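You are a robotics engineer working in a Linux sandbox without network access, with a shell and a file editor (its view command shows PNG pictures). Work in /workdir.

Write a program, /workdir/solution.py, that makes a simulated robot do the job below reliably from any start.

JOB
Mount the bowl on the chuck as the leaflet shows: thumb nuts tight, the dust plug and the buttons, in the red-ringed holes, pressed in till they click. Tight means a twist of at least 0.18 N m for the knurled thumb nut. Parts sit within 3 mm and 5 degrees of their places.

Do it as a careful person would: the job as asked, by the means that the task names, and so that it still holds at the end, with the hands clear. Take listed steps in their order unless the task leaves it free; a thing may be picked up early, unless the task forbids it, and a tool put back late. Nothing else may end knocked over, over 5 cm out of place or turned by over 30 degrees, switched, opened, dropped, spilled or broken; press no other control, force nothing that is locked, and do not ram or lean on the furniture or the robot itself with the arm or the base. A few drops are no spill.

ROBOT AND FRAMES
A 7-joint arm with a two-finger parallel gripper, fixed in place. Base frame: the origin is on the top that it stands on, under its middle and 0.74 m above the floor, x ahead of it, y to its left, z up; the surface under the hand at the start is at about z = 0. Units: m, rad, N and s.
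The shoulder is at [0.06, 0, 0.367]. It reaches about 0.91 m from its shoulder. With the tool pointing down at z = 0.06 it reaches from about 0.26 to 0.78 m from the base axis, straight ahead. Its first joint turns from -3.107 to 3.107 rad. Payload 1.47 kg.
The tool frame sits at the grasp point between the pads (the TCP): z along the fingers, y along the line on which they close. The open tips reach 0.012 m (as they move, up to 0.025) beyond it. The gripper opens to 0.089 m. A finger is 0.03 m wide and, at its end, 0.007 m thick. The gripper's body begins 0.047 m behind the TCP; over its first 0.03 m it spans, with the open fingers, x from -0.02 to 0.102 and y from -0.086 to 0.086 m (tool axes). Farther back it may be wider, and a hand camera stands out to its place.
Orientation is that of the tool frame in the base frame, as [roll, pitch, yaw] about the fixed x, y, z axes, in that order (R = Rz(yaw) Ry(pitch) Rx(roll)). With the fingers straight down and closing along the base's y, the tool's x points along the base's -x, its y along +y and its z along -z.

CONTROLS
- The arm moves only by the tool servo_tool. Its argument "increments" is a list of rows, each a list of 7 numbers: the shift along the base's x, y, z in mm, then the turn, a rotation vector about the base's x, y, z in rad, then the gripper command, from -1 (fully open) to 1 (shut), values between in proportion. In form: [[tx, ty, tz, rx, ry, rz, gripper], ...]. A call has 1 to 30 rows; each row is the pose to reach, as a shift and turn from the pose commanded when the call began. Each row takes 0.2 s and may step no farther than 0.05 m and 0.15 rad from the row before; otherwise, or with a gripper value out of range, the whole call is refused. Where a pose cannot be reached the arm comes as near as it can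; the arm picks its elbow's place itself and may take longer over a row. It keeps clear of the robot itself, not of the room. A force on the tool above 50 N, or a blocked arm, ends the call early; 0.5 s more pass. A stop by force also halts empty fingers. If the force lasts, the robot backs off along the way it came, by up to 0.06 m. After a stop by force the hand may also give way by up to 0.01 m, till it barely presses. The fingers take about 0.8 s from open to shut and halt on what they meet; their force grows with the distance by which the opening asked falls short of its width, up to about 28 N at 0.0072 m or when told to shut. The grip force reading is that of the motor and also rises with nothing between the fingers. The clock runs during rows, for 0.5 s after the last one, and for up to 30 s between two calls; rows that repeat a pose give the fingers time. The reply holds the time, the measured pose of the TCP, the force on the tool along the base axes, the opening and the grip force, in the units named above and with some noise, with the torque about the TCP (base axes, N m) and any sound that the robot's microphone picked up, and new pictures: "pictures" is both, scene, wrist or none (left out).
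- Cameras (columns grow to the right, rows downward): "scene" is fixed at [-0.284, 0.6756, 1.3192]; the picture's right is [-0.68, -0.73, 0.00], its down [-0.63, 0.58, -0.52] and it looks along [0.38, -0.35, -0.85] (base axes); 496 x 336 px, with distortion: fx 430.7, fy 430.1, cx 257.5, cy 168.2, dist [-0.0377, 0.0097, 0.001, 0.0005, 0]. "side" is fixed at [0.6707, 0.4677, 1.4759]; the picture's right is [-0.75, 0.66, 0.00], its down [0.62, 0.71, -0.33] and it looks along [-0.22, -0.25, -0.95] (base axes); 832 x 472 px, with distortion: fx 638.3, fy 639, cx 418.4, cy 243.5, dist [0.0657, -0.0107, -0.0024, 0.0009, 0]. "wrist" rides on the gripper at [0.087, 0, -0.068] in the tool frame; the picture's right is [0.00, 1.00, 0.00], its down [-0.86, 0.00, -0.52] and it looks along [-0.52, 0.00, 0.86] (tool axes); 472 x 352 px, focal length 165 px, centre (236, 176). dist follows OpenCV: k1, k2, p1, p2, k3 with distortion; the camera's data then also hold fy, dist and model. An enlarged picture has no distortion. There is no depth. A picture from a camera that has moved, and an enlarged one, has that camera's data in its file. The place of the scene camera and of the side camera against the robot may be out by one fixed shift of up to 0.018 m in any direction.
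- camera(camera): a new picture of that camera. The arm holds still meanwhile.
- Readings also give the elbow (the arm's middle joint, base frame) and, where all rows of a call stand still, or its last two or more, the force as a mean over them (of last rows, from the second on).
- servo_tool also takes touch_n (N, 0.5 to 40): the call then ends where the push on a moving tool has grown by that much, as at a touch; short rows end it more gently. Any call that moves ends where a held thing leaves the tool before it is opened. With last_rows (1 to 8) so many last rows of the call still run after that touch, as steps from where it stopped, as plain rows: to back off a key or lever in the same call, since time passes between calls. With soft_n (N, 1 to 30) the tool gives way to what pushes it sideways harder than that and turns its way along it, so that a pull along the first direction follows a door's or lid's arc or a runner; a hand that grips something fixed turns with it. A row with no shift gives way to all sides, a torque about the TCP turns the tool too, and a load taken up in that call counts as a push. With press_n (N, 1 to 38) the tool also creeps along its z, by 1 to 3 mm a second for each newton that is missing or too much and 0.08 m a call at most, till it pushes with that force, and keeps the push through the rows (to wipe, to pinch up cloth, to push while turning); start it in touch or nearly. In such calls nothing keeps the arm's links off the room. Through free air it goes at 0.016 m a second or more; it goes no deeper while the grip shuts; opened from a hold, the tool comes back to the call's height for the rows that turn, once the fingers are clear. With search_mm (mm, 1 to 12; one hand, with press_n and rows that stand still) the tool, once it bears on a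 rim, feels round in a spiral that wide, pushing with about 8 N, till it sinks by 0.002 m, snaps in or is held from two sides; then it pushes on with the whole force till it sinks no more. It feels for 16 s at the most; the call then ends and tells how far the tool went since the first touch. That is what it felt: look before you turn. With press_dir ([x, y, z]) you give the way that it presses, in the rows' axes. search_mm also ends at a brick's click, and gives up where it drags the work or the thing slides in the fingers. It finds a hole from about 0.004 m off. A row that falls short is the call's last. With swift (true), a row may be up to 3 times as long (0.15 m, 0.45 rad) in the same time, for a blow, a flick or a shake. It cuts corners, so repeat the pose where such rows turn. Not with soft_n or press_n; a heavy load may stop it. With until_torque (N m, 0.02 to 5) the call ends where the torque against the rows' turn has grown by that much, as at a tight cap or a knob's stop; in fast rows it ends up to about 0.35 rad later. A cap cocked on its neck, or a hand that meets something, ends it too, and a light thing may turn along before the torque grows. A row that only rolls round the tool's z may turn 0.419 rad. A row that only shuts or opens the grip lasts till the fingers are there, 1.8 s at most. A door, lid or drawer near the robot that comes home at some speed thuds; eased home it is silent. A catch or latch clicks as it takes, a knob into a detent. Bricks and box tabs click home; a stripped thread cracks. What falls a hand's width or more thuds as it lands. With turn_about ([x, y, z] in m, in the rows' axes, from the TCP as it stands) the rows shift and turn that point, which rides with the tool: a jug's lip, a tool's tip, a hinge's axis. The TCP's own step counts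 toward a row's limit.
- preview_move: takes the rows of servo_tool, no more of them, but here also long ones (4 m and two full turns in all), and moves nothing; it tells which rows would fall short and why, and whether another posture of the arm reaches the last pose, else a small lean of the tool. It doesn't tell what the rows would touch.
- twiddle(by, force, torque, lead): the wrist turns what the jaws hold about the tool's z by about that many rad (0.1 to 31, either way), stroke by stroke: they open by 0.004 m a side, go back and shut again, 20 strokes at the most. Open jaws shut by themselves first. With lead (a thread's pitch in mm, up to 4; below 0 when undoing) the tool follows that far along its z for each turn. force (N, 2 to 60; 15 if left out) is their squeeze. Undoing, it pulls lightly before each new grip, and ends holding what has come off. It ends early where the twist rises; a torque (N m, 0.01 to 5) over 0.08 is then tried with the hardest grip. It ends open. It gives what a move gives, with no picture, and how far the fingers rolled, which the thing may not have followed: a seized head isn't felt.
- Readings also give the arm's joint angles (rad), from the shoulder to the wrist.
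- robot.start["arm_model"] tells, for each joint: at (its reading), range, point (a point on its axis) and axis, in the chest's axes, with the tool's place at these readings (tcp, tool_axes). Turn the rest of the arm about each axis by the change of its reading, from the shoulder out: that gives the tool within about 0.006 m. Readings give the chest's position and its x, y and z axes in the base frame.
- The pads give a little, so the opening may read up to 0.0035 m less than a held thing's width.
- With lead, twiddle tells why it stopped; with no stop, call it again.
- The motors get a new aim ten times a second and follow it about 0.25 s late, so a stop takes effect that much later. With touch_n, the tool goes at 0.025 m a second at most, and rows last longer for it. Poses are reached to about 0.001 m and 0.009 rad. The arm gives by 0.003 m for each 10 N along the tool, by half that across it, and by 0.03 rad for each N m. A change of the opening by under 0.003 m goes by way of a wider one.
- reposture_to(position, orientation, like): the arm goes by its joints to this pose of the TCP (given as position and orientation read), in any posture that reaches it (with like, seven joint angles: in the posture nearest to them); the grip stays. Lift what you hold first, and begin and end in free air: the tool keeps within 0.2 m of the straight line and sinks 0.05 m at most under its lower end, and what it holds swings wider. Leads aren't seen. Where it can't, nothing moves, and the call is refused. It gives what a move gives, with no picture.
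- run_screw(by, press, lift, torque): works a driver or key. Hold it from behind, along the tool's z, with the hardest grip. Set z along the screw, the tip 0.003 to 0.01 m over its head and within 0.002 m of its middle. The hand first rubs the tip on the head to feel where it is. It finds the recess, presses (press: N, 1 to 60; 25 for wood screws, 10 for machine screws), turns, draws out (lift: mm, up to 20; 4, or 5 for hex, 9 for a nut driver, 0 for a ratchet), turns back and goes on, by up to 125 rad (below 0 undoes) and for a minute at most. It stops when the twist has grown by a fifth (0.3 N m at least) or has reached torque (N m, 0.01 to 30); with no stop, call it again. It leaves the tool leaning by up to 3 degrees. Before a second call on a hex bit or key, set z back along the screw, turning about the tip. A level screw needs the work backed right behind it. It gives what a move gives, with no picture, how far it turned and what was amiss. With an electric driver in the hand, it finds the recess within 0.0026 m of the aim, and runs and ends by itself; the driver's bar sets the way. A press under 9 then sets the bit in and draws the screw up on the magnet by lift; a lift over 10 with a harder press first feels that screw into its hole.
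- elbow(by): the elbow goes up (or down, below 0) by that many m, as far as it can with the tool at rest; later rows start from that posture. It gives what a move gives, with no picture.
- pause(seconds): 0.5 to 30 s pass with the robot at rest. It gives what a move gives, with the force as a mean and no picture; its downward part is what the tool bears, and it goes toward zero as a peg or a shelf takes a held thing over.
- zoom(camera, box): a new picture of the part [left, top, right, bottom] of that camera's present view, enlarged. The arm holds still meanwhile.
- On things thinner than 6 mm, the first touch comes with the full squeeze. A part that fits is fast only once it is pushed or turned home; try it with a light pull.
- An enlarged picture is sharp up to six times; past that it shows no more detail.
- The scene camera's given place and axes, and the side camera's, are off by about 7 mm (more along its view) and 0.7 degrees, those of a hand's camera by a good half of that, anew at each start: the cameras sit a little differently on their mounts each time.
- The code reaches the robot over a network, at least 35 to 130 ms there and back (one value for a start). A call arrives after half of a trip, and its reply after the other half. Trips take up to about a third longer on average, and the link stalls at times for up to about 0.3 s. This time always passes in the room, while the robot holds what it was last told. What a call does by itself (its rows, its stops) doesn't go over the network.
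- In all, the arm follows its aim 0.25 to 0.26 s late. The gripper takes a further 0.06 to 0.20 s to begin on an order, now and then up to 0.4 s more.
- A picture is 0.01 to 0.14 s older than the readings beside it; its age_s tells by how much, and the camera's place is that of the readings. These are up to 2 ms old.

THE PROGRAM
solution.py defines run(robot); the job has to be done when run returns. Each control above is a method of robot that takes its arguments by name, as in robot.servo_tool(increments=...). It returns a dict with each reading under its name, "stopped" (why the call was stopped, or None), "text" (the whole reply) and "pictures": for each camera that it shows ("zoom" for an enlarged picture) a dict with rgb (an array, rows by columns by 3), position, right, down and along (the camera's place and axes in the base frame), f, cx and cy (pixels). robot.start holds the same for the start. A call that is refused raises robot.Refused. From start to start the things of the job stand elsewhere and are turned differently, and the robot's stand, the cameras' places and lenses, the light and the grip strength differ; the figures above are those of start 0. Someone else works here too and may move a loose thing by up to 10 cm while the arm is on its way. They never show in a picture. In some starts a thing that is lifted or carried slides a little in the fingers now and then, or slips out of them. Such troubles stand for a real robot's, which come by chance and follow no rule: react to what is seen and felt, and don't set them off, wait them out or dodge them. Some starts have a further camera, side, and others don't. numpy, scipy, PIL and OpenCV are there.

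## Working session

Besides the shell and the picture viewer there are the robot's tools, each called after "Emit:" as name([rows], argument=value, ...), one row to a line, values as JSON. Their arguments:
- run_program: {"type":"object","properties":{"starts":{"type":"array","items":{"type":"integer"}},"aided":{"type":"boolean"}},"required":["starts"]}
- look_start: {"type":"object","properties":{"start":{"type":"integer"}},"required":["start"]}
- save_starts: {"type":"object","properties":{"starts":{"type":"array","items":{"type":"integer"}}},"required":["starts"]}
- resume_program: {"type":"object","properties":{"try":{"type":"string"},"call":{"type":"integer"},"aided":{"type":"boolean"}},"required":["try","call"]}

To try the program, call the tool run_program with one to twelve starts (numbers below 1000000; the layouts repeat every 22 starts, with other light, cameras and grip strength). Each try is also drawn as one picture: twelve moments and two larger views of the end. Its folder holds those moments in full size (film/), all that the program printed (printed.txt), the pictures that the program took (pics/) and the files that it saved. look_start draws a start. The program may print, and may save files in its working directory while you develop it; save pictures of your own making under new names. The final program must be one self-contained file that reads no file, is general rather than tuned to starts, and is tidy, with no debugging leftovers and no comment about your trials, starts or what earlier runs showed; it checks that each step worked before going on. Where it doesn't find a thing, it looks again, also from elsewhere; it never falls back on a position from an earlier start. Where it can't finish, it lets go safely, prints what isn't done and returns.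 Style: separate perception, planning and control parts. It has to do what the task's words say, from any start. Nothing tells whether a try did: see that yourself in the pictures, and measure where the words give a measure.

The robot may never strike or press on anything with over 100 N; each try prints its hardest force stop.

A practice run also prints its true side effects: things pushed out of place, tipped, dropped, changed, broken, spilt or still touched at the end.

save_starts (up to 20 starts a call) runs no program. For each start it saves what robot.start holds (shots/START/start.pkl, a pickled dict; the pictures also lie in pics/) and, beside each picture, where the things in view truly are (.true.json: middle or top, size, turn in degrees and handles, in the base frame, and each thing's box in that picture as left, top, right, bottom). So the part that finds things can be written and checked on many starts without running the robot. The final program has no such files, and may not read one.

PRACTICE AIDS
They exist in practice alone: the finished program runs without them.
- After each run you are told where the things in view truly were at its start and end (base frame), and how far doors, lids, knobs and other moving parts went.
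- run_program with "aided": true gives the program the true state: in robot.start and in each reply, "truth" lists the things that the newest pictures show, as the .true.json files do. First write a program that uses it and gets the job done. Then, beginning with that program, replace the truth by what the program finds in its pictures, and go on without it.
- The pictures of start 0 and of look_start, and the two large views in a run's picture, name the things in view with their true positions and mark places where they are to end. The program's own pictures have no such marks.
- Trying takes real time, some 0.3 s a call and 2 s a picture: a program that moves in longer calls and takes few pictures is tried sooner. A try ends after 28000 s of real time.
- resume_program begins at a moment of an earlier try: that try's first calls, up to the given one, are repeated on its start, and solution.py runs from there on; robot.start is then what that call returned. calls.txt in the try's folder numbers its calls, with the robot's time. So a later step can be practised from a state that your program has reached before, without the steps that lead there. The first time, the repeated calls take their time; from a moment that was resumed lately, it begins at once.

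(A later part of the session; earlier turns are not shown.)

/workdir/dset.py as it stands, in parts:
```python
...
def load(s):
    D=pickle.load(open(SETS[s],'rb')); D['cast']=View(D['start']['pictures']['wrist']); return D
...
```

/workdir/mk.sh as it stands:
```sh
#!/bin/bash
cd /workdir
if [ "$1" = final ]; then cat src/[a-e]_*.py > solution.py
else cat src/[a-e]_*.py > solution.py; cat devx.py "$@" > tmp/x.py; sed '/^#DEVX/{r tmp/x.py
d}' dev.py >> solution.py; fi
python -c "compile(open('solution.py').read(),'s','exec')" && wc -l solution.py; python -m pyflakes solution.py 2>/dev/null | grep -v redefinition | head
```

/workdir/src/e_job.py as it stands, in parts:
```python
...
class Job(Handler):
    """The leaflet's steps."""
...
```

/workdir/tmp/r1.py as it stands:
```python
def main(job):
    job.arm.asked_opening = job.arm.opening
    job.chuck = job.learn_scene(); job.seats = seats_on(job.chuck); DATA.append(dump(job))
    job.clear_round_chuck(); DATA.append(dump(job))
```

Emit:
resume_program(try="052_start130", call=176, aided=true)

```text
start 130: the program ran to its end; ended at 257 s after 0 calls; force stops 0; side effects: none; picture: runs/053_start130/film.png
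truly, at the start (base frame, m): bowl jaw middle [0.242, 0.18, 0.005], turned -103.0 degrees; bowl jaw middle [0.056, 0.284, 0.005], turned 74.0 degrees; bowl jaw middle [0.4, 0.16, 0.005], turned -4.0 degrees; bowl jaw middle [0.449, 0.456, 0.005], turned 1.0 degrees; upturned cherry bowl middle [0.508, -0.332, 0.035], turned 159.0 degrees; red dust plug middle [0.052, -0.344, 0.02], turned 7.0 degrees; knurled thumb nut middle [0.448, -0.049, 0.009], turned 102.0 degrees; rubber button middle [0.227, -0.154, 0.015], turned 132.0 degrees; rubber button middle [0.251, -0.212, 0.009], turned 94.0 degrees; knurled thumb nut middle [0.509, -0.107, 0.009], turned -99.0 degrees; rubber button middle [0.289, -0.223, 0.015], turned 34.0 degrees; rubber button middle [0.101, -0.346, 0.015], turned 162.0 degrees; knurled thumb nut middle [0.469, 0.006, 0.009], turned -173.0 degrees; rubber button middle [0.358, -0.275, 0.015], turned -131.0 degrees; rubber button middle [0.1, -0.45, 0.015], turned 98.0 degrees; knurled thumb nut middle [0.424, -0.194, 0.009], turned -159.0 degrees
truly, at the end (base frame, m): bowl jaw middle [0.242, 0.18, 0.005], turned -103.0 degrees; bowl jaw middle [0.056, 0.284, 0.005], turned 74.0 degrees; bowl jaw middle [0.4, 0.16, 0.005], turned -4.0 degrees; bowl jaw middle [0.449, 0.456, 0.005], turned 1.0 degrees; upturned cherry bowl middle [0.508, -0.332, 0.035], turned 159.0 degrees; red dust plug middle [0.052, -0.344, 0.02], turned 7.0 degrees; knurled thumb nut middle [0.448, -0.049, 0.009], turned 102.0 degrees; rubber button middle [0.183, -0.136, 0.009], turned 70.0 degrees; rubber button middle [0.338, -0.396, 0.009], turned 39.0 degrees; knurled thumb nut middle [0.509, -0.107, 0.009], turned -99.0 degrees; rubber button middle [0.289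, -0.223, 0.015], turned 34.0 degrees; rubber button middle [0.101, -0.346, 0.015], turned 162.0 degrees; knurled thumb nut middle [0.469, 0.006, 0.009], turned -173.0 degrees; rubber button middle [0.358, -0.275, 0.015], turned -131.0 degrees; rubber button middle [0.1, -0.45, 0.015], turned 98.0 degrees; knurled thumb nut middle [0.424, -0.194, 0.009], turned -159.0 degrees
[0] Traceback (most recent call last):
  File "solution.py", line 2317, in run
    job = restore(spy, STATE) if STATE else Job(spy); CUR['job'] = job; main(job); say('done')
                                            ~~~^^^^^
  File "solution.py", line 1618, in __init__
    self.eye = Eye(robot, self.arm)
               ~~~^^^^^^^^^^^^^^^^^
  File "solution.py", line 1583, in __init__
    self.lens = View(robot.start["pictures"]["wrist"])
                     ~~~~~~~~~~~~~~~~~~~~~~~^^^^^^^^^
KeyError: 'wrist'

[0] Traceback (most recent call last):
  File "solution.py", line 2321, in run
    try: job.stand_clear()
         ^^^
UnboundLocalError: cannot access local variable 'job' where it is not associated with a value

calls 0 real 0s cpu 1s
```

Emit:
save_starts(starts=[130])

```text
shots/130: start.pkl, pics/000_scene.true.json, pics/000_wrist.true.json, pics/000_side.true.json
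```

```bash
cd /workdir && cat > mkstart.py <<'E'
"""mkstart.py start -> tmp/start.py : harness that lets a resumed dev run begin afresh"""
import sys,pickle
S=pickle.load(open(f'shots/{sys.argv[1]}/start.pkl','rb'))
keep={k:S[k] for k in ('arm_model','chest position')}
open('tmp/start.py','w').write('''START0 = %r
CAMS = %r
_jinit = Job.__init__
def jinit(self, spy):
    r = spy.pause(seconds=0.5); pics = {}
    for c in CAMS: pics.update(spy.r.camera(camera=c)['pictures'])
    spy.start = dict(r, pictures=pics, **START0); _jinit(self, spy)
Job.__init__ = jinit
''' % (keep, list(S['pictures'])))
E
python mkstart.py 130 && ./mk.sh tmp/start.py tmp/r1.py && head -c 600 tmp/start.py
```

```text
2332 solution.py
START0 = {'arm_model': {'at': [-0.79029, -0.22183, 0.13648, 2.10085, 0.03124, 1.26065, 2.4754], 'range': [[-3.05433, 3.05433], [-2.02458, 2.05949], [-3.05433, 3.05433], [-0.05236, 3.15905], [-3.05433, 3.05433], [-1.65806, 3.10669], [-3.05433, 3.05433]], 'point': [[0.06, 0.0, 0.0], [0.06, 0.0, 0.0], [0.0147, 0.0458, 0.2859], [0.0554, 0.0148, 0.2973], [0.3319, -0.1996, 0.2665], [0.3319, -0.1996, 0.2665], [0.3916, -0.2466, 0.1695]], 'axis': [[0.0, 0.0, 1.0], [0.7105, 0.7037, 0.0], [-0.1548, 0.1563, 0.9755], [0.6105, 0.7915, -0.0299], [0.7484, -0.5888, -0.3052], [0.6183, 0.786, -0.0002], [-0.0001,
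```

Emit:
resume_program(try="052_start130", call=176, aided=true)

```text
start 130: the program ran to its end; ended at 526 s after 179 calls; force stops 0; side effects: none; picture: runs/055_start130/film.png
truly, at the start (base frame, m): bowl jaw middle [0.242, 0.18, 0.005], turned -103.0 degrees; bowl jaw middle [0.056, 0.284, 0.005], turned 74.0 degrees; bowl jaw middle [0.4, 0.16, 0.005], turned -4.0 degrees; bowl jaw middle [0.449, 0.456, 0.005], turned 1.0 degrees; upturned cherry bowl middle [0.508, -0.332, 0.035], turned 159.0 degrees; red dust plug middle [0.052, -0.344, 0.02], turned 7.0 degrees; knurled thumb nut middle [0.448, -0.049, 0.009], turned 102.0 degrees; rubber button middle [0.227, -0.154, 0.015], turned 132.0 degrees; rubber button middle [0.251, -0.212, 0.009], turned 94.0 degrees; knurled thumb nut middle [0.509, -0.107, 0.009], turned -99.0 degrees; rubber button middle [0.289, -0.223, 0.015], turned 34.0 degrees; rubber button middle [0.101, -0.346, 0.015], turned 162.0 degrees; knurled thumb nut middle [0.469, 0.006, 0.009], turned -173.0 degrees; rubber button middle [0.358, -0.275, 0.015], turned -131.0 degrees; rubber button middle [0.1, -0.45, 0.015], turned 98.0 degrees; knurled thumb nut middle [0.424, -0.194, 0.009], turned -159.0 degrees
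truly, at the end (base frame, m): bowl jaw middle [0.242, 0.18, 0.005], turned -103.0 degrees; bowl jaw middle [0.056, 0.284, 0.005], turned 74.0 degrees; bowl jaw middle [0.4, 0.16, 0.005], turned -4.0 degrees; bowl jaw middle [0.449, 0.456, 0.005], turned 1.0 degrees; upturned cherry bowl middle [0.508, -0.332, 0.035], turned 159.0 degrees; red dust plug middle [0.052, -0.344, 0.02], turned 7.0 degrees; knurled thumb nut middle [0.448, -0.049, 0.009], turned 102.0 degrees; rubber button middle [0.183, -0.136, 0.009], turned 70.0 degrees; rubber button middle [0.338, -0.396, 0.009], turned 39.0 degrees; knurled thumb nut middle [0.509, -0.107, 0.009], turned -99.0 degrees; rubber button middle [0.289, -0.223, 0.015], turned 34.0 degrees; rubber button middle [0.101, -0.346, 0.015], turned 162.0 degrees; knurled thumb nut middle [0.469, 0.006, 0.009], turned -173.0 degrees; rubber button middle [0.358, -0.275, 0.015], turned -131.0 degrees; rubber button middle [0.1, -0.45, 0.015], turned 98.0 degrees; knurled thumb nut middle [0.424, -0.194, 0.009], turned -159.0 degrees
[57] setback: the button cannot be reached button lying [ 0.179 -0.134]
[122] setback: the button cannot be reached button lying [ 0.1788 -0.1338]
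[141] setback: the button cannot be reached button lying [ 0.1791 -0.1341]
[161] setback: the button cannot be reached button lying [ 0.179  -0.1342]
[175] done
calls 176 real 265s cpu 41s
```

```bash
cd /workdir && sed -n '52,200p' runs/055_start130/log.txt | grep -v zoom | cut -c1-220
```

```text
== inspect button upright [ 0.1808 -0.1326]
52 319s reposture_to [-0.58 -0.22 -0.39  2.99 -0.23  0.37 -2.84] -> [0.2221, -0.203, 0.1238] F [1.0, 0.0, 0.2] M [0.02, -0.02, 0.02] w 88.6 g0  
55 323s reposture_to [-0.84  0.1  -0.    2.52  0.    0.98  0.  ] -> [0.2489, -0.2079, 0.1409] F [0.1, 0.3, -0.6] M [0.0, -0.03, 0.0] w 88.6 g0  
   measured lying 0.71 head 157 true tilt 87 err [ 0.3  0.1 -0.1]
== take button lying [ 0.179 -0.134]
   no way
!! setback: the button cannot be reached button lying [ 0.179 -0.134]
== make_room 
58 327s servo_tool (2, [0.0, 0.0, 0.0], 1.0, {}) -> [0.2489, -0.2077, 0.1407] F [0.13, 0.12, 0.07] M [0.01, 0.01, -0.06] w 0.1 g23  
59 331s reposture_to [-2.58  0.24  0.9   2.56  0.2   1.26 -2.8 ] -> [0.1189, -0.1897, 0.1597] F [-0.1, 0.3, 0.8] M [-0.02, 0.03, 0.0] w 0.1 g23  
60 332s reposture_to [-2.52  0.38  0.82  2.56  0.11  1.15 -2.75] -> [0.1191, -0.19, 0.1269] F [-0.4, -0.2, -0.3] M [0.01, 0.02, 0.0] w 0.1 g23  
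   shove [ 0.1426 -0.1494  0.0294] [ 0.1773 -0.1694  0.0294] cost 4.2
62 335s servo_tool (3, [0.0, 0.0, -60.2], 1.0, {'touch_n': 5}) -> [0.1193, -0.1908, 0.066] F [-0.6, -0.5, 0.3] M [0.02, 0.01, 0.01] w 0.1 g23  
63 338s servo_tool (12, [23.5, 40.7, -37.3], 1.0, {'touch_n': 3}) -> [0.1431, -0.1488, 0.0289] F [0.2, 0.5, 0.1] M [0.02, -0.01, 0.03] w 0.1 g22  
64 341s servo_tool (14, [34.6, -20.0, 0.0], 1.0, {'touch_n': 8}) -> [0.1772, -0.17, 0.0292] F [0.1, 0.4, 0.5] M [-0.02, 0.0, -0.01] w 0.1 g22  
65 343s servo_tool (6, [0.0, 0.0, 40.0], 1.0, {}) -> [0.1771, -0.1689, 0.0686] F [0.2, -0.2, -0.2] M [0.03, -0.01, -0.03] w 0.1 g23  
66 345s servo_tool (6, [0.0, 0.0, 58.3], 1.0, {}) -> [0.1779, -0.169, 0.1277] F [0.8, 0.7, -0.4] M [-0.01, -0.02, -0.02] w 0.1 g23  
67 346s reposture_to [-2.57  0.2   1.08  2.65  0.35  1.18 -2.75] -> [0.1781, -0.169, 0.1594] F [-0.1, -0.4, -0.7] M [0.02, 0.04, -0.01] w 0.1 g23  
68 349s reposture_to [-0.96 -0.67 -0.08  2.94 -0.06  0.88 -2.66] -> [0.1875, -0.2117, 0.2214] F [0.5, 1.3, -0.5] M [-0.02, 0.02, -0.01] w 0.1 g22  
69 351s servo_tool (1, [0.0, 0.0, 0.0], -1.0, {}) -> [0.1874, -0.2119, 0.2214] F [-0.02, -0.07, 0.14] M [0.0, 0.05, -0.01] w 89.0 g0  
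== inspect thumb nut upright [ 0.4514 -0.049 ]
71 354s reposture_to [-0.31  0.08 -0.    2.67 -0.    0.39 -1.15] -> [0.3968, -0.1095, 0.1211] F [-0.7, 0.3, 0.6] M [-0.03, 0.0, 0.0] w 89.0 g0  
74 359s reposture_to [-0.22  0.04 -0.    2.51 -0.    0.59  1.46] -> [0.4476, -0.0868, 0.1695] F [0.2, 0.5, 0.3] M [-0.02, -0.02, 0.0] w 89.0 g0  
   measured upright 0.91 head 0 true tilt 0 err [-0.   0.7  0. ]
== inspect thumb nut upright [0.4694 0.0062]
77 362s reposture_to [ 0.19  0.1  -0.    2.65 -0.    0.4   1.02] -> [0.4137, 0.0673, 0.121] F [-0.4, 0.4, 0.0] M [-0.01, 0.0, -0.01] w 89.0 g0  
80 365s reposture_to [-0.04 -0.01 -0.    2.57 -0.    0.58  2.47] -> [0.4382, -0.0162, 0.1698] F [0.2, 0.2, -0.7] M [-0.03, 0.0, -0.02] w 89.0 g0  
   measured upright 0.88 head 0 true tilt 0 err [-0.   0.3  0. ]
== inspect button upright [ 0.293  -0.2264]
83 369s reposture_to [-0.54  0.05 -0.    2.69 -0.    0.4   1.98] -> [0.3587, -0.1783, 0.1238] F [-0.9, 0.2, -0.8] M [-0.02, 0.02, 0.01] w 89.0 g0  
86 374s reposture_to [-0.78 -0.15 -0.    2.76 -0.    0.52 -1.2 ] -> [0.2919, -0.2265, 0.1603] F [-0.3, 0.1, 0.4] M [0.0, -0.02, -0.01] w 89.0 g0  
87 375s reposture_to [-0.78  0.08 -0.    2.77 -0.    0.29 -1.2 ] -> [0.2917, -0.2264, 0.1027] F [0.5, -0.1, -0.4] M [-0.02, 0.01, 0.03] w 89.0 g0  
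   measured upright 0.72 head 0 true tilt 0 err [-0.6 -0.3 -0.5]
== inspect thumb nut upright [ 0.4229 -0.1993]
90 380s reposture_to [-0.68  0.12 -0.    2.61 -0.    0.41 -1.1 ] -> [0.3488, -0.2322, 0.1208] F [-0.2, -0.8, 0.2] M [-0.02, 0.02, -0.02] w 89.0 g0  
93 384s reposture_to [-0.59  0.1  -0.    2.44 -0.    0.61  1.5 ] -> [0.4046, -0.2317, 0.1698] F [-0.7, -0.6, 0.4] M [0.0, 0.03, 0.02] w 89.0 g0  
   measured upright 0.90 head 0 true tilt 0 err [-0.4  0.3  0. ]
== inspect thumb nut upright [ 0.5095 -0.1066]
96 389s reposture_to [-0.19  0.15 -0.    2.57 -0.    0.42  0.23] -> [0.4358, -0.073, 0.1214] F [0.2, 0.1, -0.3] M [-0.02, -0.04, -0.01] w 89.0 g0  
99 392s reposture_to [-0.3   0.16 -0.    2.35 -0.    0.63  2.21] -> [0.4793, -0.129, 0.1696] F [-0.4, -0.3, -0.4] M [0.0, 0.0, -0.01] w 89.0 g0  
   measured upright 0.90 head 0 true tilt 0 err [-0.1  0.3  0. ]
== inspect button upright [ 0.3066 -0.2779]
102 396s reposture_to [-0.63  0.15 -0.    2.55 -0.    0.44  1.88] -> [0.3728, -0.2302, 0.124] F [-0.4, -0.6, 0.1] M [0.0, -0.04, 0.0] w 89.0 g0  
105 401s reposture_to [-0.85 -0.   -0.    2.6  -0.    0.54 -1.69] -> [0.3056, -0.2786, 0.1599] F [-0.3, 0.3, 0.4] M [-0.01, -0.01, 0.0] w 89.0 g0  
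106 402s reposture_to [-0.85  0.19 -0.    2.61 -0.    0.35 -1.69] -> [0.306, -0.2788, 0.1028] F [-0.4, -0.1, 0.9] M [-0.03, -0.02, 0.01] w 89.0 g0  
   measured upright 0.73 head 0 
== inspect button upright [ 0.3578 -0.2752]
109 407s reposture_to [-0.94  0.14 -0.    2.58 -0.    0.43 -1.36] -> [0.2844, -0.3087, 0.1245] F [-0.5, -0.4, -0.5] M [0.0, 0.02, 0.0] w 89.0 g0  
112 412s reposture_to [-0.74  0.09 -0.    2.48 -0.    0.57  1.35] -> [0.3591, -0.2733, 0.1599] F [1.0, 0.4, -0.2] M [-0.03, -0.02, -0.01] w 89.0 g0  
113 413s reposture_to [-0.74  0.26 -0.    2.49  0.    0.39  1.35] -> [0.3593, -0.2738, 0.1026] F [-0.8, 1.7, 0.2] M [0.0, -0.03, -0.01] w 89.0 g0  
   measured upright 0.68 head 0 true tilt 0 err [-0.2  0.4 -0.5]
== inspect button lying [ 0.179 -0.134]
116 419s reposture_to [-0.65 -0.41 -0.    2.99 -0.    0.56  2.71] -> [0.2634, -0.1531, 0.1604] F [0.4, -0.4, 0.0] M [0.04, 0.02, -0.01] w 89.0 g0  
117 420s reposture_to [-0.65 -0.2  -0.    3.01 -0.    0.33  2.71] -> [0.2637, -0.1522, 0.1185] F [0.6, 0.0, -0.5] M [-0.01, 0.01, -0.01] w 89.0 g0  
120 424s reposture_to [-0.84  0.12 -0.    2.5   0.    0.96  0.  ] -> [0.2513, -0.2113, 0.1353] F [-0.3, 0.7, 0.1] M [0.03, -0.03, 0.01] w 89.0 g0  
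   measured lying 0.76 head 158 true tilt 87 err [ 0.1  0.5 -0.1]
== take button lying [ 0.1788 -0.1338]
   no way
!! setback: the button cannot be reached button lying [ 0.1788 -0.1338]
== make_room 
123 428s servo_tool (2, [0.0, 0.0, 0.0], 1.0, {}) -> [0.2516, -0.2114, 0.1352] F [-0.05, 0.0, -0.06] M [-0.03, 0.04, 0.01] w 0.2 g21  
124 432s reposture_to [-2.58  0.24  0.9   2.56  0.2   1.26 -2.8 ] -> [0.1193, -0.1891, 0.1607] F [0.4, -0.4, 0.0] M [-0.01, -0.01, -0.02] w 0.2 g20  
125 433s reposture_to [-2.52  0.38  0.82  2.56  0.11  1.15 -2.75] -> [0.1191, -0.19, 0.1269] F [0.4, 0.2, -0.2] M [0.02, 0.04, 0.04] w 0.2 g21  
   shove [ 0.1424 -0.1491  0.0294] [ 0.177  -0.1691  0.0294] cost 4.3
127 436s servo_tool (3, [0.0, 0.0, -60.2], 1.0, {'touch_n': 5}) -> [0.1191, -0.1899, 0.0667] F [-0.2, -0.6, -0.3] M [-0.03, 0.01, -0.02] w 0.2 g21  
128 439s servo_tool (12, [23.5, 40.7, -37.3], 1.0, {'touch_n': 3}) -> [0.1429, -0.1492, 0.0296] F [0.2, 0.1, -0.4] M [0.01, -0.03, -0.01] w 0.2 g20  
129 443s servo_tool (14, [34.6, -20.0, 0.0], 1.0, {'touch_n': 8}) -> [0.1772, -0.1687, 0.0294] F [-0.4, -0.5, 0.3] M [-0.01, -0.02, -0.04] w 0.2 g21  
130 444s servo_tool (6, [0.0, 0.0, 40.0], 1.0, {}) -> [0.1773, -0.1684, 0.0699] F [-0.2, -1.1, 0.5] M [-0.03, 0.01, -0.01] w 0.2 g21  
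131 446s servo_tool (6, [0.0, 0.0, 57.0], 1.0, {}) -> [0.1773, -0.1688, 0.1261] F [-0.5, -0.7, -0.4] M [0.01, 0.0, -0.02] w 0.2 g21  
132 448s reposture_to [-2.59  0.21  1.09  2.64  0.34  1.18 -2.74] -> [0.1787, -0.1691, 0.1597] F [-0.7, 0.4, -0.1] M [0.01, -0.03, 0.01] w 0.2 g21  
133 450s reposture_to [-0.99 -0.67 -0.05  2.94 -0.04  0.88 -2.68] -> [0.1876, -0.2113, 0.2222] F [0.2, 0.0, 0.6] M [0.01, -0.03, 0.01] w 0.2 g21  
134 452s servo_tool (1, [0.0, 0.0, 0.0], -1.0, {}) -> [0.1872, -0.212, 0.2222] F [0.05, 0.04, -0.12] M [-0.02, -0.01, 0.03] w 88.4 g0  
== inspect button lying [ 0.1788 -0.1338]
136 454s reposture_to [-1.03 -0.2  -0.    3.01 -0.    0.33 -2.7 ] -> [0.1926, -0.2165, 0.1191] F [0.5, 0.1, 0.6] M [0.03, 0.0, 0.03] w 88.4 g0  
139 458s reposture_to [-0.83 -0.3  -0.    2.94  0.    0.95  0.  ] -> [0.1666, -0.1162, 0.1433] F [0.2, 0.1, 0.5] M [0.0, -0.03, 0.04] w 88.4 g0  
   measured lying 0.78 head 157 true tilt 87 err [ 0.4  0.1 -0.1]
== take button lying [ 0.1791 -0.1341]
   no way
!! setback: the button cannot be reached button lying [ 0.1791 -0.1341]
== make_room 
142 462s servo_tool (2, [0.0, 0.0, 0.0], 1.0, {}) -> [0.1666, -0.1164, 0.1432] F [-0.02, 0.04, -0.09] M [-0.01, -0.02, 0.02] w 0.0 g22  
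143 463s reposture_to [-0.85 -0.36  0.02  2.93  0.01  1.03 -0.  ] -> [0.167, -0.116, 0.1604] F [1.3, 1.0, 0.3] M [0.0, 0.0, -0.01] w 0.0 g22  
144 467s reposture_to [-2.58  0.24  0.9   2.56  0.2   1.26 -2.8 ] -> [0.1199, -0.1901, 0.1599] F [0.4, -0.7, -0.8] M [0.01, 0.0, 0.0] w 0.0 g23  
145 468s reposture_to [-2.52  0.38  0.82  2.56  0.11  1.15 -2.75] -> [0.12, -0.1898, 0.1268] F [0.2, 0.5, -0.6] M [0.01, -0.02, -0.02] w 0.0 g22  
   shove [ 0.1427 -0.1495  0.0294] [ 0.1774 -0.1695  0.0294] cost 4.3
147 471s servo_tool (3, [0.0, 0.0, -60.2], 1.0, {'touch_n': 5}) -> [0.1195, -0.1896, 0.0662] F [0.1, 0.1, -1.1] M [-0.01, 0.02, 0.02] w 0.0 g22  
148 474s servo_tool (12, [23.5, 40.7, -37.3], 1.0, {'touch_n': 3}) -> [0.1433, -0.1489, 0.0299] F [0.2, 0.0, -0.6] M [-0.01, -0.02, 0.02] w 0.0 g23  
149 478s servo_tool (14, [34.6, -20.0, 0.0], 1.0, {'touch_n': 8}) -> [0.1777, -0.1698, 0.0298] F [0.5, 0.0, -0.2] M [-0.01, -0.01, 0.0] w 0.0 g22  
150 480s servo_tool (6, [0.0, 0.0, 40.0], 1.0, {}) -> [0.1779, -0.1686, 0.0694] F [0.0, 0.9, 0.0] M [-0.02, 0.01, -0.02] w 0.0 g22  
151 482s servo_tool (6, [0.0, 0.0, 57.5], 1.0, {}) -> [0.178, -0.1693, 0.1273] F [-0.2, 0.3, -0.4] M [0.0, -0.01, -0.03] w 0.0 g23  
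152 483s reposture_to [-2.58  0.2   1.09  2.65  0.35  1.18 -2.75] -> [0.1788, -0.1691, 0.1601] F [-0.1, -0.6, 0.0] M [0.0, -0.02, -0.01] w 0.0 g22  
153 486s reposture_to [-0.96 -0.67 -0.08  2.94 -0.06  0.88 -2.66] -> [0.1883, -0.212, 0.2222] F [0.7, -0.2, 0.4] M [-0.01, 0.03, 0.01] w 0.0 g22  
154 487s servo_tool (1, [0.0, 0.0, 0.0], -1.0, {}) -> [0.1881, -0.2119, 0.2222] F [0.12, 0.04, 0.06] M [0.0, 0.0, -0.02] w 88.8 g0  
== inspect button lying [ 0.1791 -0.1341]
156 489s reposture_to [-1.03 -0.2  -0.    3.01 -0.    0.33 -2.7 ] -> [0.1925, -0.2171, 0.1183] F [-0.5, -0.5, 0.1] M [-0.06, 0.02, -0.02] w 88.8 g0  
159 494s reposture_to [-0.83 -0.3  -0.    2.94  0.    0.95  0.  ] -> [0.1667, -0.1169, 0.1431] F [0.4, 0.3, 0.3] M [0.02, -0.01, -0.01] w 88.8 g0  
   measured lying 0.77 head 157 true tilt 87 err [ 0.2 -0.  -0.1]
== take button lying [ 0.179  -0.1342]
   no way
!! setback: the button cannot be reached button lying [ 0.179  -0.1342]
== make_room 
162 498s servo_tool (2, [0.0, 0.0, 0.0], 1.0, {}) -> [0.1668, -0.117, 0.143] F [0.09, 0.11, 0.1] M [0.04, 0.0, 0.02] w 0.0 g20  
```

```bash
cd /workdir && cat src/a_shapes.py | sed -n 60,339p
```

```text
def pose_gap(start, goal):
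    """Shift and rotation vector, in base axes, that lead from one pose to another."""
    turn = Rotation.from_matrix(goal[:3, :3] @ start[:3, :3].T).as_rotvec()
    return goal[:3, 3] - start[:3, 3], turn


def tool_down(heading, tilt=0.0):
    """Fingers down with the camera's side at `heading`; `tilt` swings the tips that way."""
    return spin(heading) @ pitch(-tilt) @ np.diag([1.0, -1.0, -1.0, 1.0])


def lathe(*profile):
    """Points on the circles of a turned shape, given as (radius, z) pairs."""
    angles = np.linspace(0, 2 * np.pi, 32, endpoint=False)
    return np.vstack([np.c_[polar(radius, angles), np.full(32, z)] for radius, z in profile])


def prism(corners, height):
    return np.array([(x, y, z) for x, y in corners for z in (0, height)])


class Solid:
    """A box (three half sizes) or a cylinder along its z (radius and half length)."""

    def __init__(self, frame, half):
        self.frame, self.half = frame, np.array(half, float)
        self.inverse = np.linalg.inv(frame)
        self.top = frame[2, 3] + np.abs(frame[2, :3]) @ (half if len(half) == 3 else (half[0], *half))

    def distance(self, points):
        x, y, z = np.abs(self.inverse[:3, :3] @ np.reshape(points, (-1, 3)).T + self.inverse[:3, 3:])
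        local = (x, y, z) if len(self.half) == 3 else (np.sqrt(x * x + y * y), z)
        beyond = np.array(local) - self.half[:, None]
        distance = np.sqrt((np.maximum(beyond, 0) ** 2).sum(0)) + np.minimum(beyond.max(0), 0)
        return distance.reshape(np.shape(points)[:-1])

    def outline(self):
        """Points whose convex hull is the solid, close enough together to be clipped."""
        if len(self.half) == 2:
            heights = np.linspace(-self.half[1], self.half[1], int(self.half[1] / 0.02) + 2)
            return apply(self.frame, lathe(*[(self.half[0], z) for z in heights]))
        ticks = [np.linspace(-half, half, int(half / 0.02) + 2) for half in self.half]
        return apply(self.frame, list(itertools.product(*ticks)))


def box(frame, low, high):
    low, high = np.array(low), np.array(high)
    return Solid(frame @ shift(*(low + high) / 2), (high - low) / 2)


def cylinder(frame, radius, bottom, top):
    return Solid(frame @ shift(z=(bottom + top) / 2), (radius, (top - bottom) / 2))


# The robot.
ARM_FOOT = np.array([0.06, 0.0])
FULL_OPENING = 0.0889
PAD_HALF_WIDTH = 0.015
CAMERA_ON_TOOL = np.array([0.087, 0.0, -0.068])
PINCH = shift(z=0.018)
STAND = [
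    box(shift(), (-0.137, -0.131, 0.06), (0.136, 0.216, 0.10)),
    cylinder(shift(), 0.125, 0.0, 0.06),
    cylinder(shift(*ARM_FOOT), 0.064, 0.10, 0.13),
    cylinder(shift(*ARM_FOOT), 0.052, 0.10, 0.28),
    cylinder(shift(-0.105, 0.18), 0.04, 0.10, 0.13),
    cylinder(shift(-0.105, 0.18), 0.023, 0.10, 0.82),
    cylinder(shift(-0.095, 0.18), 0.07, 0.80, 0.93),
]
# Balls that cover the arm when it points straight up: link, x, y, z, radius.
ARM_BALLS = np.array([
    (0, 0.06, 0, 0.30, 0.05), (0, 0.06, 0, 0.367, 0.056),
    (1, 0.06, 0.08, 0.367, 0.055), (1, 0.06, 0.08, 0.43, 0.05), (1, 0.06, 0.06, 0.485, 0.05),
    (1, 0.06, 0.01, 0.52, 0.05), (1, 0.06, 0, 0.57, 0.047),
    (2, 0.075, 0.01, 0.61, 0.05), (2, 0.1125, 0.025, 0.66, 0.052),
    (3, 0.1125, -0.075, 0.66, 0.056), (3, 0.08, -0.08, 0.71, 0.052),
    (3, 0.045, -0.055, 0.755, 0.05), (3, 0.035, 0, 0.785, 0.045), (3, 0.035, 0, 0.83, 0.043),
    (4, 0.035, -0.01, 0.875, 0.04), (4, 0.035, -0.04, 0.915, 0.035),
    (4, 0.035, -0.055, 0.96, 0.035), (4, 0.035, -0.04, 1.0, 0.047),
    (5, 0.035, 0.02, 1.0, 0.05), (5, -0.041, 0, 0.99, 0.05), (5, -0.041, 0, 1.05, 0.047),
    (6, -0.041, 0, 1.09, 0.045),
])


def tip_reach(opening):
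    """How far the fingertips stand beyond the TCP at this opening."""
    return 0.055 * np.sqrt(1 - ((opening - 0.018) / 0.11) ** 2) - 0.0299


def hand_balls(opening):
    """Balls (x, y, z, radius) that cover the gripper and its camera, in the tool frame."""
    tip, balls = tip_reach(opening), []
    for side in (-1, 1):
        for back, thick in ((0, 0.007), (0.008, 0.007), (0.016, 0.012), (0.026, 0.013), (0.038, 0.014)):
            for x, y in itertools.product(np.linspace(-PAD_HALF_WIDTH, PAD_HALF_WIDTH, 4), (0, thick)):
                balls.append((x, side * (opening / 2 + y), tip - back, 0))
        balls += [(0, side * y, z, radius) for y, z, radius in (
            (opening / 2 + 0.014, tip - 0.048, 0.015), (opening / 2 + 0.028, tip - 0.064, 0.016),
            (0.39 * opening + 0.043, -0.033 - 0.43 * opening, 0.013), (opening / 4 + 0.034, tip / 2 - 0.075, 0.017),
            (0.012, -0.067, 0.024), (0.03, -0.067, 0.024), (0.021, -0.10, 0.036), (0.014, -0.135, 0.041),
            (0.046, -0.167, 0.012))]
        balls += [(x, side * y, z, radius) for x, y, z, radius in (
            (-0.016, 0.043, -0.052, 0.008), (0.016, 0.043, -0.052, 0.008),
            (-0.051, 0.013, -0.087, 0.007), (-0.051, 0.013, -0.115, 0.007), (-0.038, 0.005, -0.10, 0.02),
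            (0.075, 0.011, -0.066, 0.014), (0.094, 0.011, -0.08, 0.014), (0.085, 0.011, -0.095, 0.014))]
    balls.append((0.055, 0, -0.11, 0.022))
    return np.array(balls)


def hand_pieces(opening):
    """Convex sets of points that cover what the hand camera sees of the gripper."""
    balls, cube = hand_balls(opening), np.array(list(itertools.product((-1, 1), repeat=3)))
    corners = balls[:, None, :3] + np.maximum(0.85 * balls[:, None, 3:], 0.0015) * cube
    fingers = [corners[(balls[:, 3] == 0) & (side * balls[:, 1] > 0)].reshape(-1, 3) for side in (-1, 1)]
    return fingers + list(corners[(balls[:, 3] > 0) & (balls[:, 0] == 0)])


# The chuck, about its middle on the table, with x along a slide.
BOARD_RADIUS, BOARD_TOP = 0.125, 0.016
SCREW_CIRCLE, SCREW_HEAD = 0.110, 0.004
CHUCK_FACE, SLIDE_TOP, JAW_TOP = 0.080, 0.088, 0.098
PIN_AT, STUD_AT, STUD_TOP = 0.024, 0.046, 0.110


def chuck_solids(frame):
    """The chuck without any of the loose parts."""
    solids = [cylinder(frame, BOARD_RADIUS, 0, BOARD_TOP), cylinder(frame, 0.058, 0, CHUCK_FACE)]
    for quarter in range(4):
        slide = frame @ spin(quarter * np.pi / 2)
        solids += [box(slide, (0.017, -0.011, 0.07), (0.063, 0.011, SLIDE_TOP)),
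                   cylinder(slide @ shift(STUD_AT), 0.004, SLIDE_TOP, STUD_TOP),
                   cylinder(slide @ shift(0.108), 0.011, 0, SLIDE_TOP)]
    return solids


LEAFLET_WIDTH = 0.45


def leaflet_solids(frame):
    """The tent card; its frame lies in the middle of the front foot, with x leading into it."""
    half = LEAFLET_WIDTH / 2 + 0.01
    return [box(frame @ pitch(0.55), (0, -half, 0), (0.06, half, 0.32)),
            box(frame, (0.11, -half, 0), (0.22, half, 0.17))]


@dataclass(eq=False)
class Kind:
    """A sort of loose thing. Its frame has z up as it is to be mounted, and z = 0 at its foot."""

    name: str
    count: int
    surface: str
    pieces: list                  # convex sets of points
    width: float = 0.0            # between the fingers
    tips_at: float = 0.0          # height of the fingertips in the grasp
    leans: tuple = (0.0,)         # tilts of the tool with which it can be mounted
    is_round: bool = True
    topples: bool = False
    taper: float = 0.0            # slope of its side
    clicks: bool = False
    lead_in: float = 0.0          # how far over its seat it first meets the chuck

    @property
    def height(self):
        return max(piece[:, 2].max() for piece in self.pieces)

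    @property
    def radius(self):
        return max(np.linalg.norm(piece[:, :2], axis=1).max() for piece in self.pieces)

    @property
    def waist(self):
        """The height of the middle of its body."""
        return self.pieces[-1][:, 2].mean()

    def rest(self, stance):
        """Its pose over the spot where it rests; lying, its top points along x."""
        if stance == "upright":
            return shift()
        if stance == "inverted":
            return shift(z=self.height) @ pitch(np.pi)
        lying = pitch(np.pi / 2 - self.taper) @ shift(z=-self.waist)
        return shift(z=-apply(lying, self.pieces[-1])[:, 2].min()) @ lying

    def solids(self, frame):
        if self.is_round:
            return [cylinder(frame, piece[:, 0].max(), piece[:, 2].min(), piece[:, 2].max())
                    for piece in self.pieces]
        return [box(frame, piece.min(0), piece.max(0)) for piece in self.pieces]


# A jaw's frame lies at the middle of its outline, with x from the tongue outward.
JAW_AT = 0.069
JAW_HOLES = np.r_[[(PIN_AT, 0), (STUD_AT, 0)],
                  [polar(radius, side * np.pi / 8) for radius in (0.0895, 0.0735, 0.1055) for side in (-1, 1)]]
JAW_HOLES = np.c_[JAW_HOLES - (JAW_AT, 0), np.full(8, 0.010)]
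RED_HOLES = JAW_HOLES[2:4]
JAW_TONGUE = np.array([(0.016, -0.011), (0.02, -0.015), (0.06, -0.015), (0.06, 0.015), (0.02, 0.015), (0.016, 0.011)])
JAW_PLATE = np.r_[[(0.06, 0.0436), (0.06, -0.0436)], polar(0.122, np.radians(np.arange(-36, 37, 9)))]

PLUG_STEM, BUTTON_PIN, BUTTON_CAP, THREAD_PITCH = 0.012, 0.009, 0.0037, 0.0015
HOLE_RADIUS, RING_RADIUS, NUT_BORE, NUT_FOOT = 0.0033, 0.00625, 0.0036, 0.007
LEANS = (0.0, 0.2, -0.2, 0.35, -0.35, 0.5)
PLUG = Kind("dust plug", 1, "red",
            [lathe((0.0075, 0), (0.0088, 0.002), (0.0088, 0.012)), lathe((0.0125, 0.012), (0.0125, 0.040))],
            width=0.025, tips_at=0.025, leans=LEANS, topples=True, clicks=True, lead_in=PLUG_STEM)
JAW = Kind("jaw", 4, "steel",
           [prism(JAW_TONGUE - (JAW_AT, 0), 0.010), prism(JAW_PLATE - (JAW_AT, 0), 0.010)],
           width=0.030, tips_at=0.002, leans=LEANS[:5], is_round=False, lead_in=STUD_TOP - SLIDE_TOP)
NUT = Kind("thumb nut", 4, "brass",
           [lathe((NUT_FOOT, 0), (0.0127, 0.0055)), lathe((0.0127, 0.0055), (0.0127, 0.017), (0.012, 0.018))],
           width=0.026, tips_at=0.007, topples=True, lead_in=STUD_TOP - JAW_TOP)
BUTTON = Kind("button", 8, "black",
              [lathe((0.002, 0), (0.003, 0.001), (0.003, 0.009)),
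               lathe((0.0086, 0.009), (0.0088, 0.012), (0.0095, 0.0265), (0.008, 0.029))],
              width=0.0185, tips_at=0.0135, leans=LEANS, topples=True, taper=0.05, clicks=True, lead_in=BUTTON_PIN)
BOWL = Kind("bowl", 1, "cherry",
            [lathe((0.078, 0), (0.0772, 0.015), (0.0705, 0.03)), lathe((0.0705, 0.03), (0.055, 0.046)),
             lathe((0.055, 0.046), (0.025, 0.059)), lathe((0.025, 0.059), (0.025, 0.070))],
            width=0.050, tips_at=0.0605, leans=LEANS, lead_in=0.02)
PEG_BOARD = Kind("peg board", 1, "wood",
                 [prism(itertools.product((-0.128, 0.128), (-0.048, 0.048)), 0.018)], is_round=False)
PARTS = (PLUG, JAW, NUT, BUTTON, BOWL)
KINDS = (*PARTS, PEG_BOARD)


@dataclass(eq=False)
class Thing:
    """A loose thing as last seen: the spot where it rests, and how."""

    kind: Kind
    spot: np.ndarray
    stance: str = "upright"
    blur: float = 1.0             # size of a pixel at the thing, in the picture that placed it
    askew: bool = False           # leaning on its cone
    perched: bool = False         # it fell onto something else, and only its middle is known
    failures: int = 0
    moves: int = 0                # how often it was put elsewhere without being turned

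    @property
    def frame(self):
        return self.spot @ self.kind.rest(self.stance)

    @property
    def heading(self):
        return bearing(self.spot[:, 0])

    @property
    def middle(self):
        return apply(self.frame, (0, 0, self.kind.height / 2))

    def may_be(self, sighting):
        leeway = 0.04 if self.perched else max(0.018, 0.7 * self.kind.radius)
        return sighting.kind is self.kind and np.linalg.norm(sighting.spot[:2, 3] - self.spot[:2, 3]) < leeway

    def adopt(self, sighting):
        self.spot, self.stance, self.blur, self.askew = sighting.spot, sighting.stance, sighting.blur, sighting.askew

    def pieces(self):
        return [apply(self.frame, piece) for piece in self.kind.pieces]

    def solids(self):
        return self.kind.solids(self.frame)

    def covers(self, point):
        """Whether the point lies within its outline, as seen from above."""
        hulls = [cv2.convexHull(piece[:, :2].astype(np.float32)) for piece in self.pieces()]
        return any(cv2.pointPolygonTest(hull, point[:2].tolist(), False) > 0 for hull in hulls)


def seats_on(chuck):
    """Every part where it belongs on the chuck, in the leaflet's order."""
    slides = [chuck @ spin(quarter * np.pi / 2) for quarter in range(4)]
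    jaws = [slide @ shift(JAW_AT, 0, SLIDE_TOP) for slide in slides]
    return ([Thing(PLUG, chuck @ shift(z=CHUCK_FACE - PLUG_STEM))]
            + [Thing(JAW, jaw) for jaw in jaws]
            + [Thing(NUT, slide @ shift(STUD_AT, 0, JAW_TOP)) for slide in slides]
            + [Thing(BUTTON, jaw @ shift(*hole - BUTTON_PIN * UP)) for jaw in jaws for hole in RED_HOLES]
            + [Thing(BOWL, chuck @ shift(z=JAW_TOP))])
```

```bash
cd /workdir && cat st.py; cat t62.py | head -60; grep -n "def solids" -A22 src/b_view2.py
```

```text
from dset import *
def states(run): return [d for d in pickle.load(open(f'runs/{run}/data.pkl','rb')) if d['tag']=='state']
def world(run,call):
    S=[d for d in states(run) if d['call']<=call][-1]
    K={k.name:k for k in KINDS}; T=lambda d: Thing(**dict(d,kind=K[d['kind']])); new=lambda c,**k:(lambda o:(o.__dict__.update(k),o)[1])(c.__new__(c))
    pts=level_grid(shift(0.2,0),1.0,TableMap.STEP); n=pts.shape[0]
    sc=Scene(new(TableMap,points=pts,bare=np.unpackbits(S['bare'])[:n*n].reshape(n,n)>0,outline=S['outline']),[Solid(*s) for s in S['fixed']])
    sc.things=[T(t) for t in S['things']]; seats=[T(t) for t in S['seats']]; sc.mounted=[seats[i] for i in S['mounted']]
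    return sc,Planner(Chain(S['start']),sc),seats,S['chuck']
def desc(w):
    g=w.goal; return 'ends %s cost %.1f tilt %.2f head %.0f open %.0f at %s q %s'%(w.hold.ends,w.cost,np.arccos(min(1,-g[2,2]))*np.sign(g[2,0]),np.degrees(bearing(g[:,0])),(w.opening-w.hold.width)*1e3,g[:3,3],np.round(w.posture,1))
Q=np.array([0,0,0,2,0,1.1,0])
# replay of the survey's notes, old against new; compares with the truth
import sys,glob,pickle,json,re,numpy as np
from PIL import Image
from pics2 import zoomfiles
def mod(d):
    g={}; exec(''.join(open(f).read() for f in sorted(glob.glob(d+'/[abc]_*.py'))),g); return g
A,B=mod('src_bak4'),mod('src')
def pic(f):
    p=json.load(open(f[:-4]+'.json')); p['rgb']=np.array(Image.open(f).convert('RGB')); return p
def world(g,S):
    new=lambda c,**k:(lambda o:(o.__dict__.update(k),o)[1])(c.__new__(c))
    pts=g['level_grid'](g['shift'](0.2,0),1.0,.005); n=pts.shape[0]
    return g['Scene'](new(g['TableMap'],points=pts,bare=np.unpackbits(S['bare'])[:n*n].reshape(n,n)>0,outline=S['outline']),[g['Solid'](*s) for s in S['fixed']])
for run in sys.argv[1:]:
    S=[d for d in pickle.load(open(f'runs/{run}/data.pkl','rb')) if d['tag']=='state'][0]; Z=zoomfiles(run); out={}
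    first=int(re.search(r'(\d+) zoom[^\n]*\n(?:[^\n]*\n){0,3}?== (inspect|mount)',open(f'runs/{run}/log.txt').read())[1])
    for name,g in (('old',A),('new',B)):
        L=g['View'](pic(sorted(glob.glob(f'runs/{run}/pics/*_wrist.png'))[0])); sc=world(g,S)
        for c in Z:
            if c>first: break
            v=g['View'](pic(Z[c]),L); v.hand=[g['apply'](v.given@np.linalg.inv(S['mount']),p) for p in g['hand_pieces'](.0889)]; v.place(v.given@S['seat']); sc.note(v)
        out[name]=sc.things
    only=lambda X,Y:[(t.kind.name,t.spot[:2,3].round(2).tolist()) for t in X if not any(u.kind.name==t.kind.name and np.linalg.norm(u.middle-t.middle)<.008 for u in Y)]
    print(run,first,[sum(t.kind is k for t in out['new']) for k in B['KINDS']],'old only',only(out['old'],out['new']),'new only',only(out['new'],out['old']),flush=True)
282:    def solids(self, without=None):
283-        others = [thing for thing in self.things + self.mounted if thing is not without]
284-        return self.fixed + [solid for thing in others for solid in thing.solids()]
285-
286-    def loose(self, kind):
287-        return [thing for thing in self.things if thing.kind is kind]
288-
289-    def note(self, view):
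290-        """Forgets the things whose place the view shows bare, and adds those that it shows beside the fixed ones."""
291-        self.table.note(view)
292-        self.things = [thing for thing in self.things if bare_share(view, thing) < 0.7]
293-        known = self.fixed + [solid for thing in self.mounted for solid in thing.solids()]
294-        view.hidden = widened(view.hidden, 2) | view.silhouette([solid.outline() for solid in known])
295-        for new in detect(view, self.table):
296-            same = [thing for thing in self.things if thing.may_be(new)]
297-            if not same:
298-                new.failures = sum(mistake.may_be(new) for mistake in self.mistakes)
299-                self.things.append(new)
300-            elif new.blur < same[0].blur:
301-                same[0].adopt(new)
302-        self.things = [thing for thing in self.things if not self.is_covered(thing)]
303-
304-    def flat_things(self):
```

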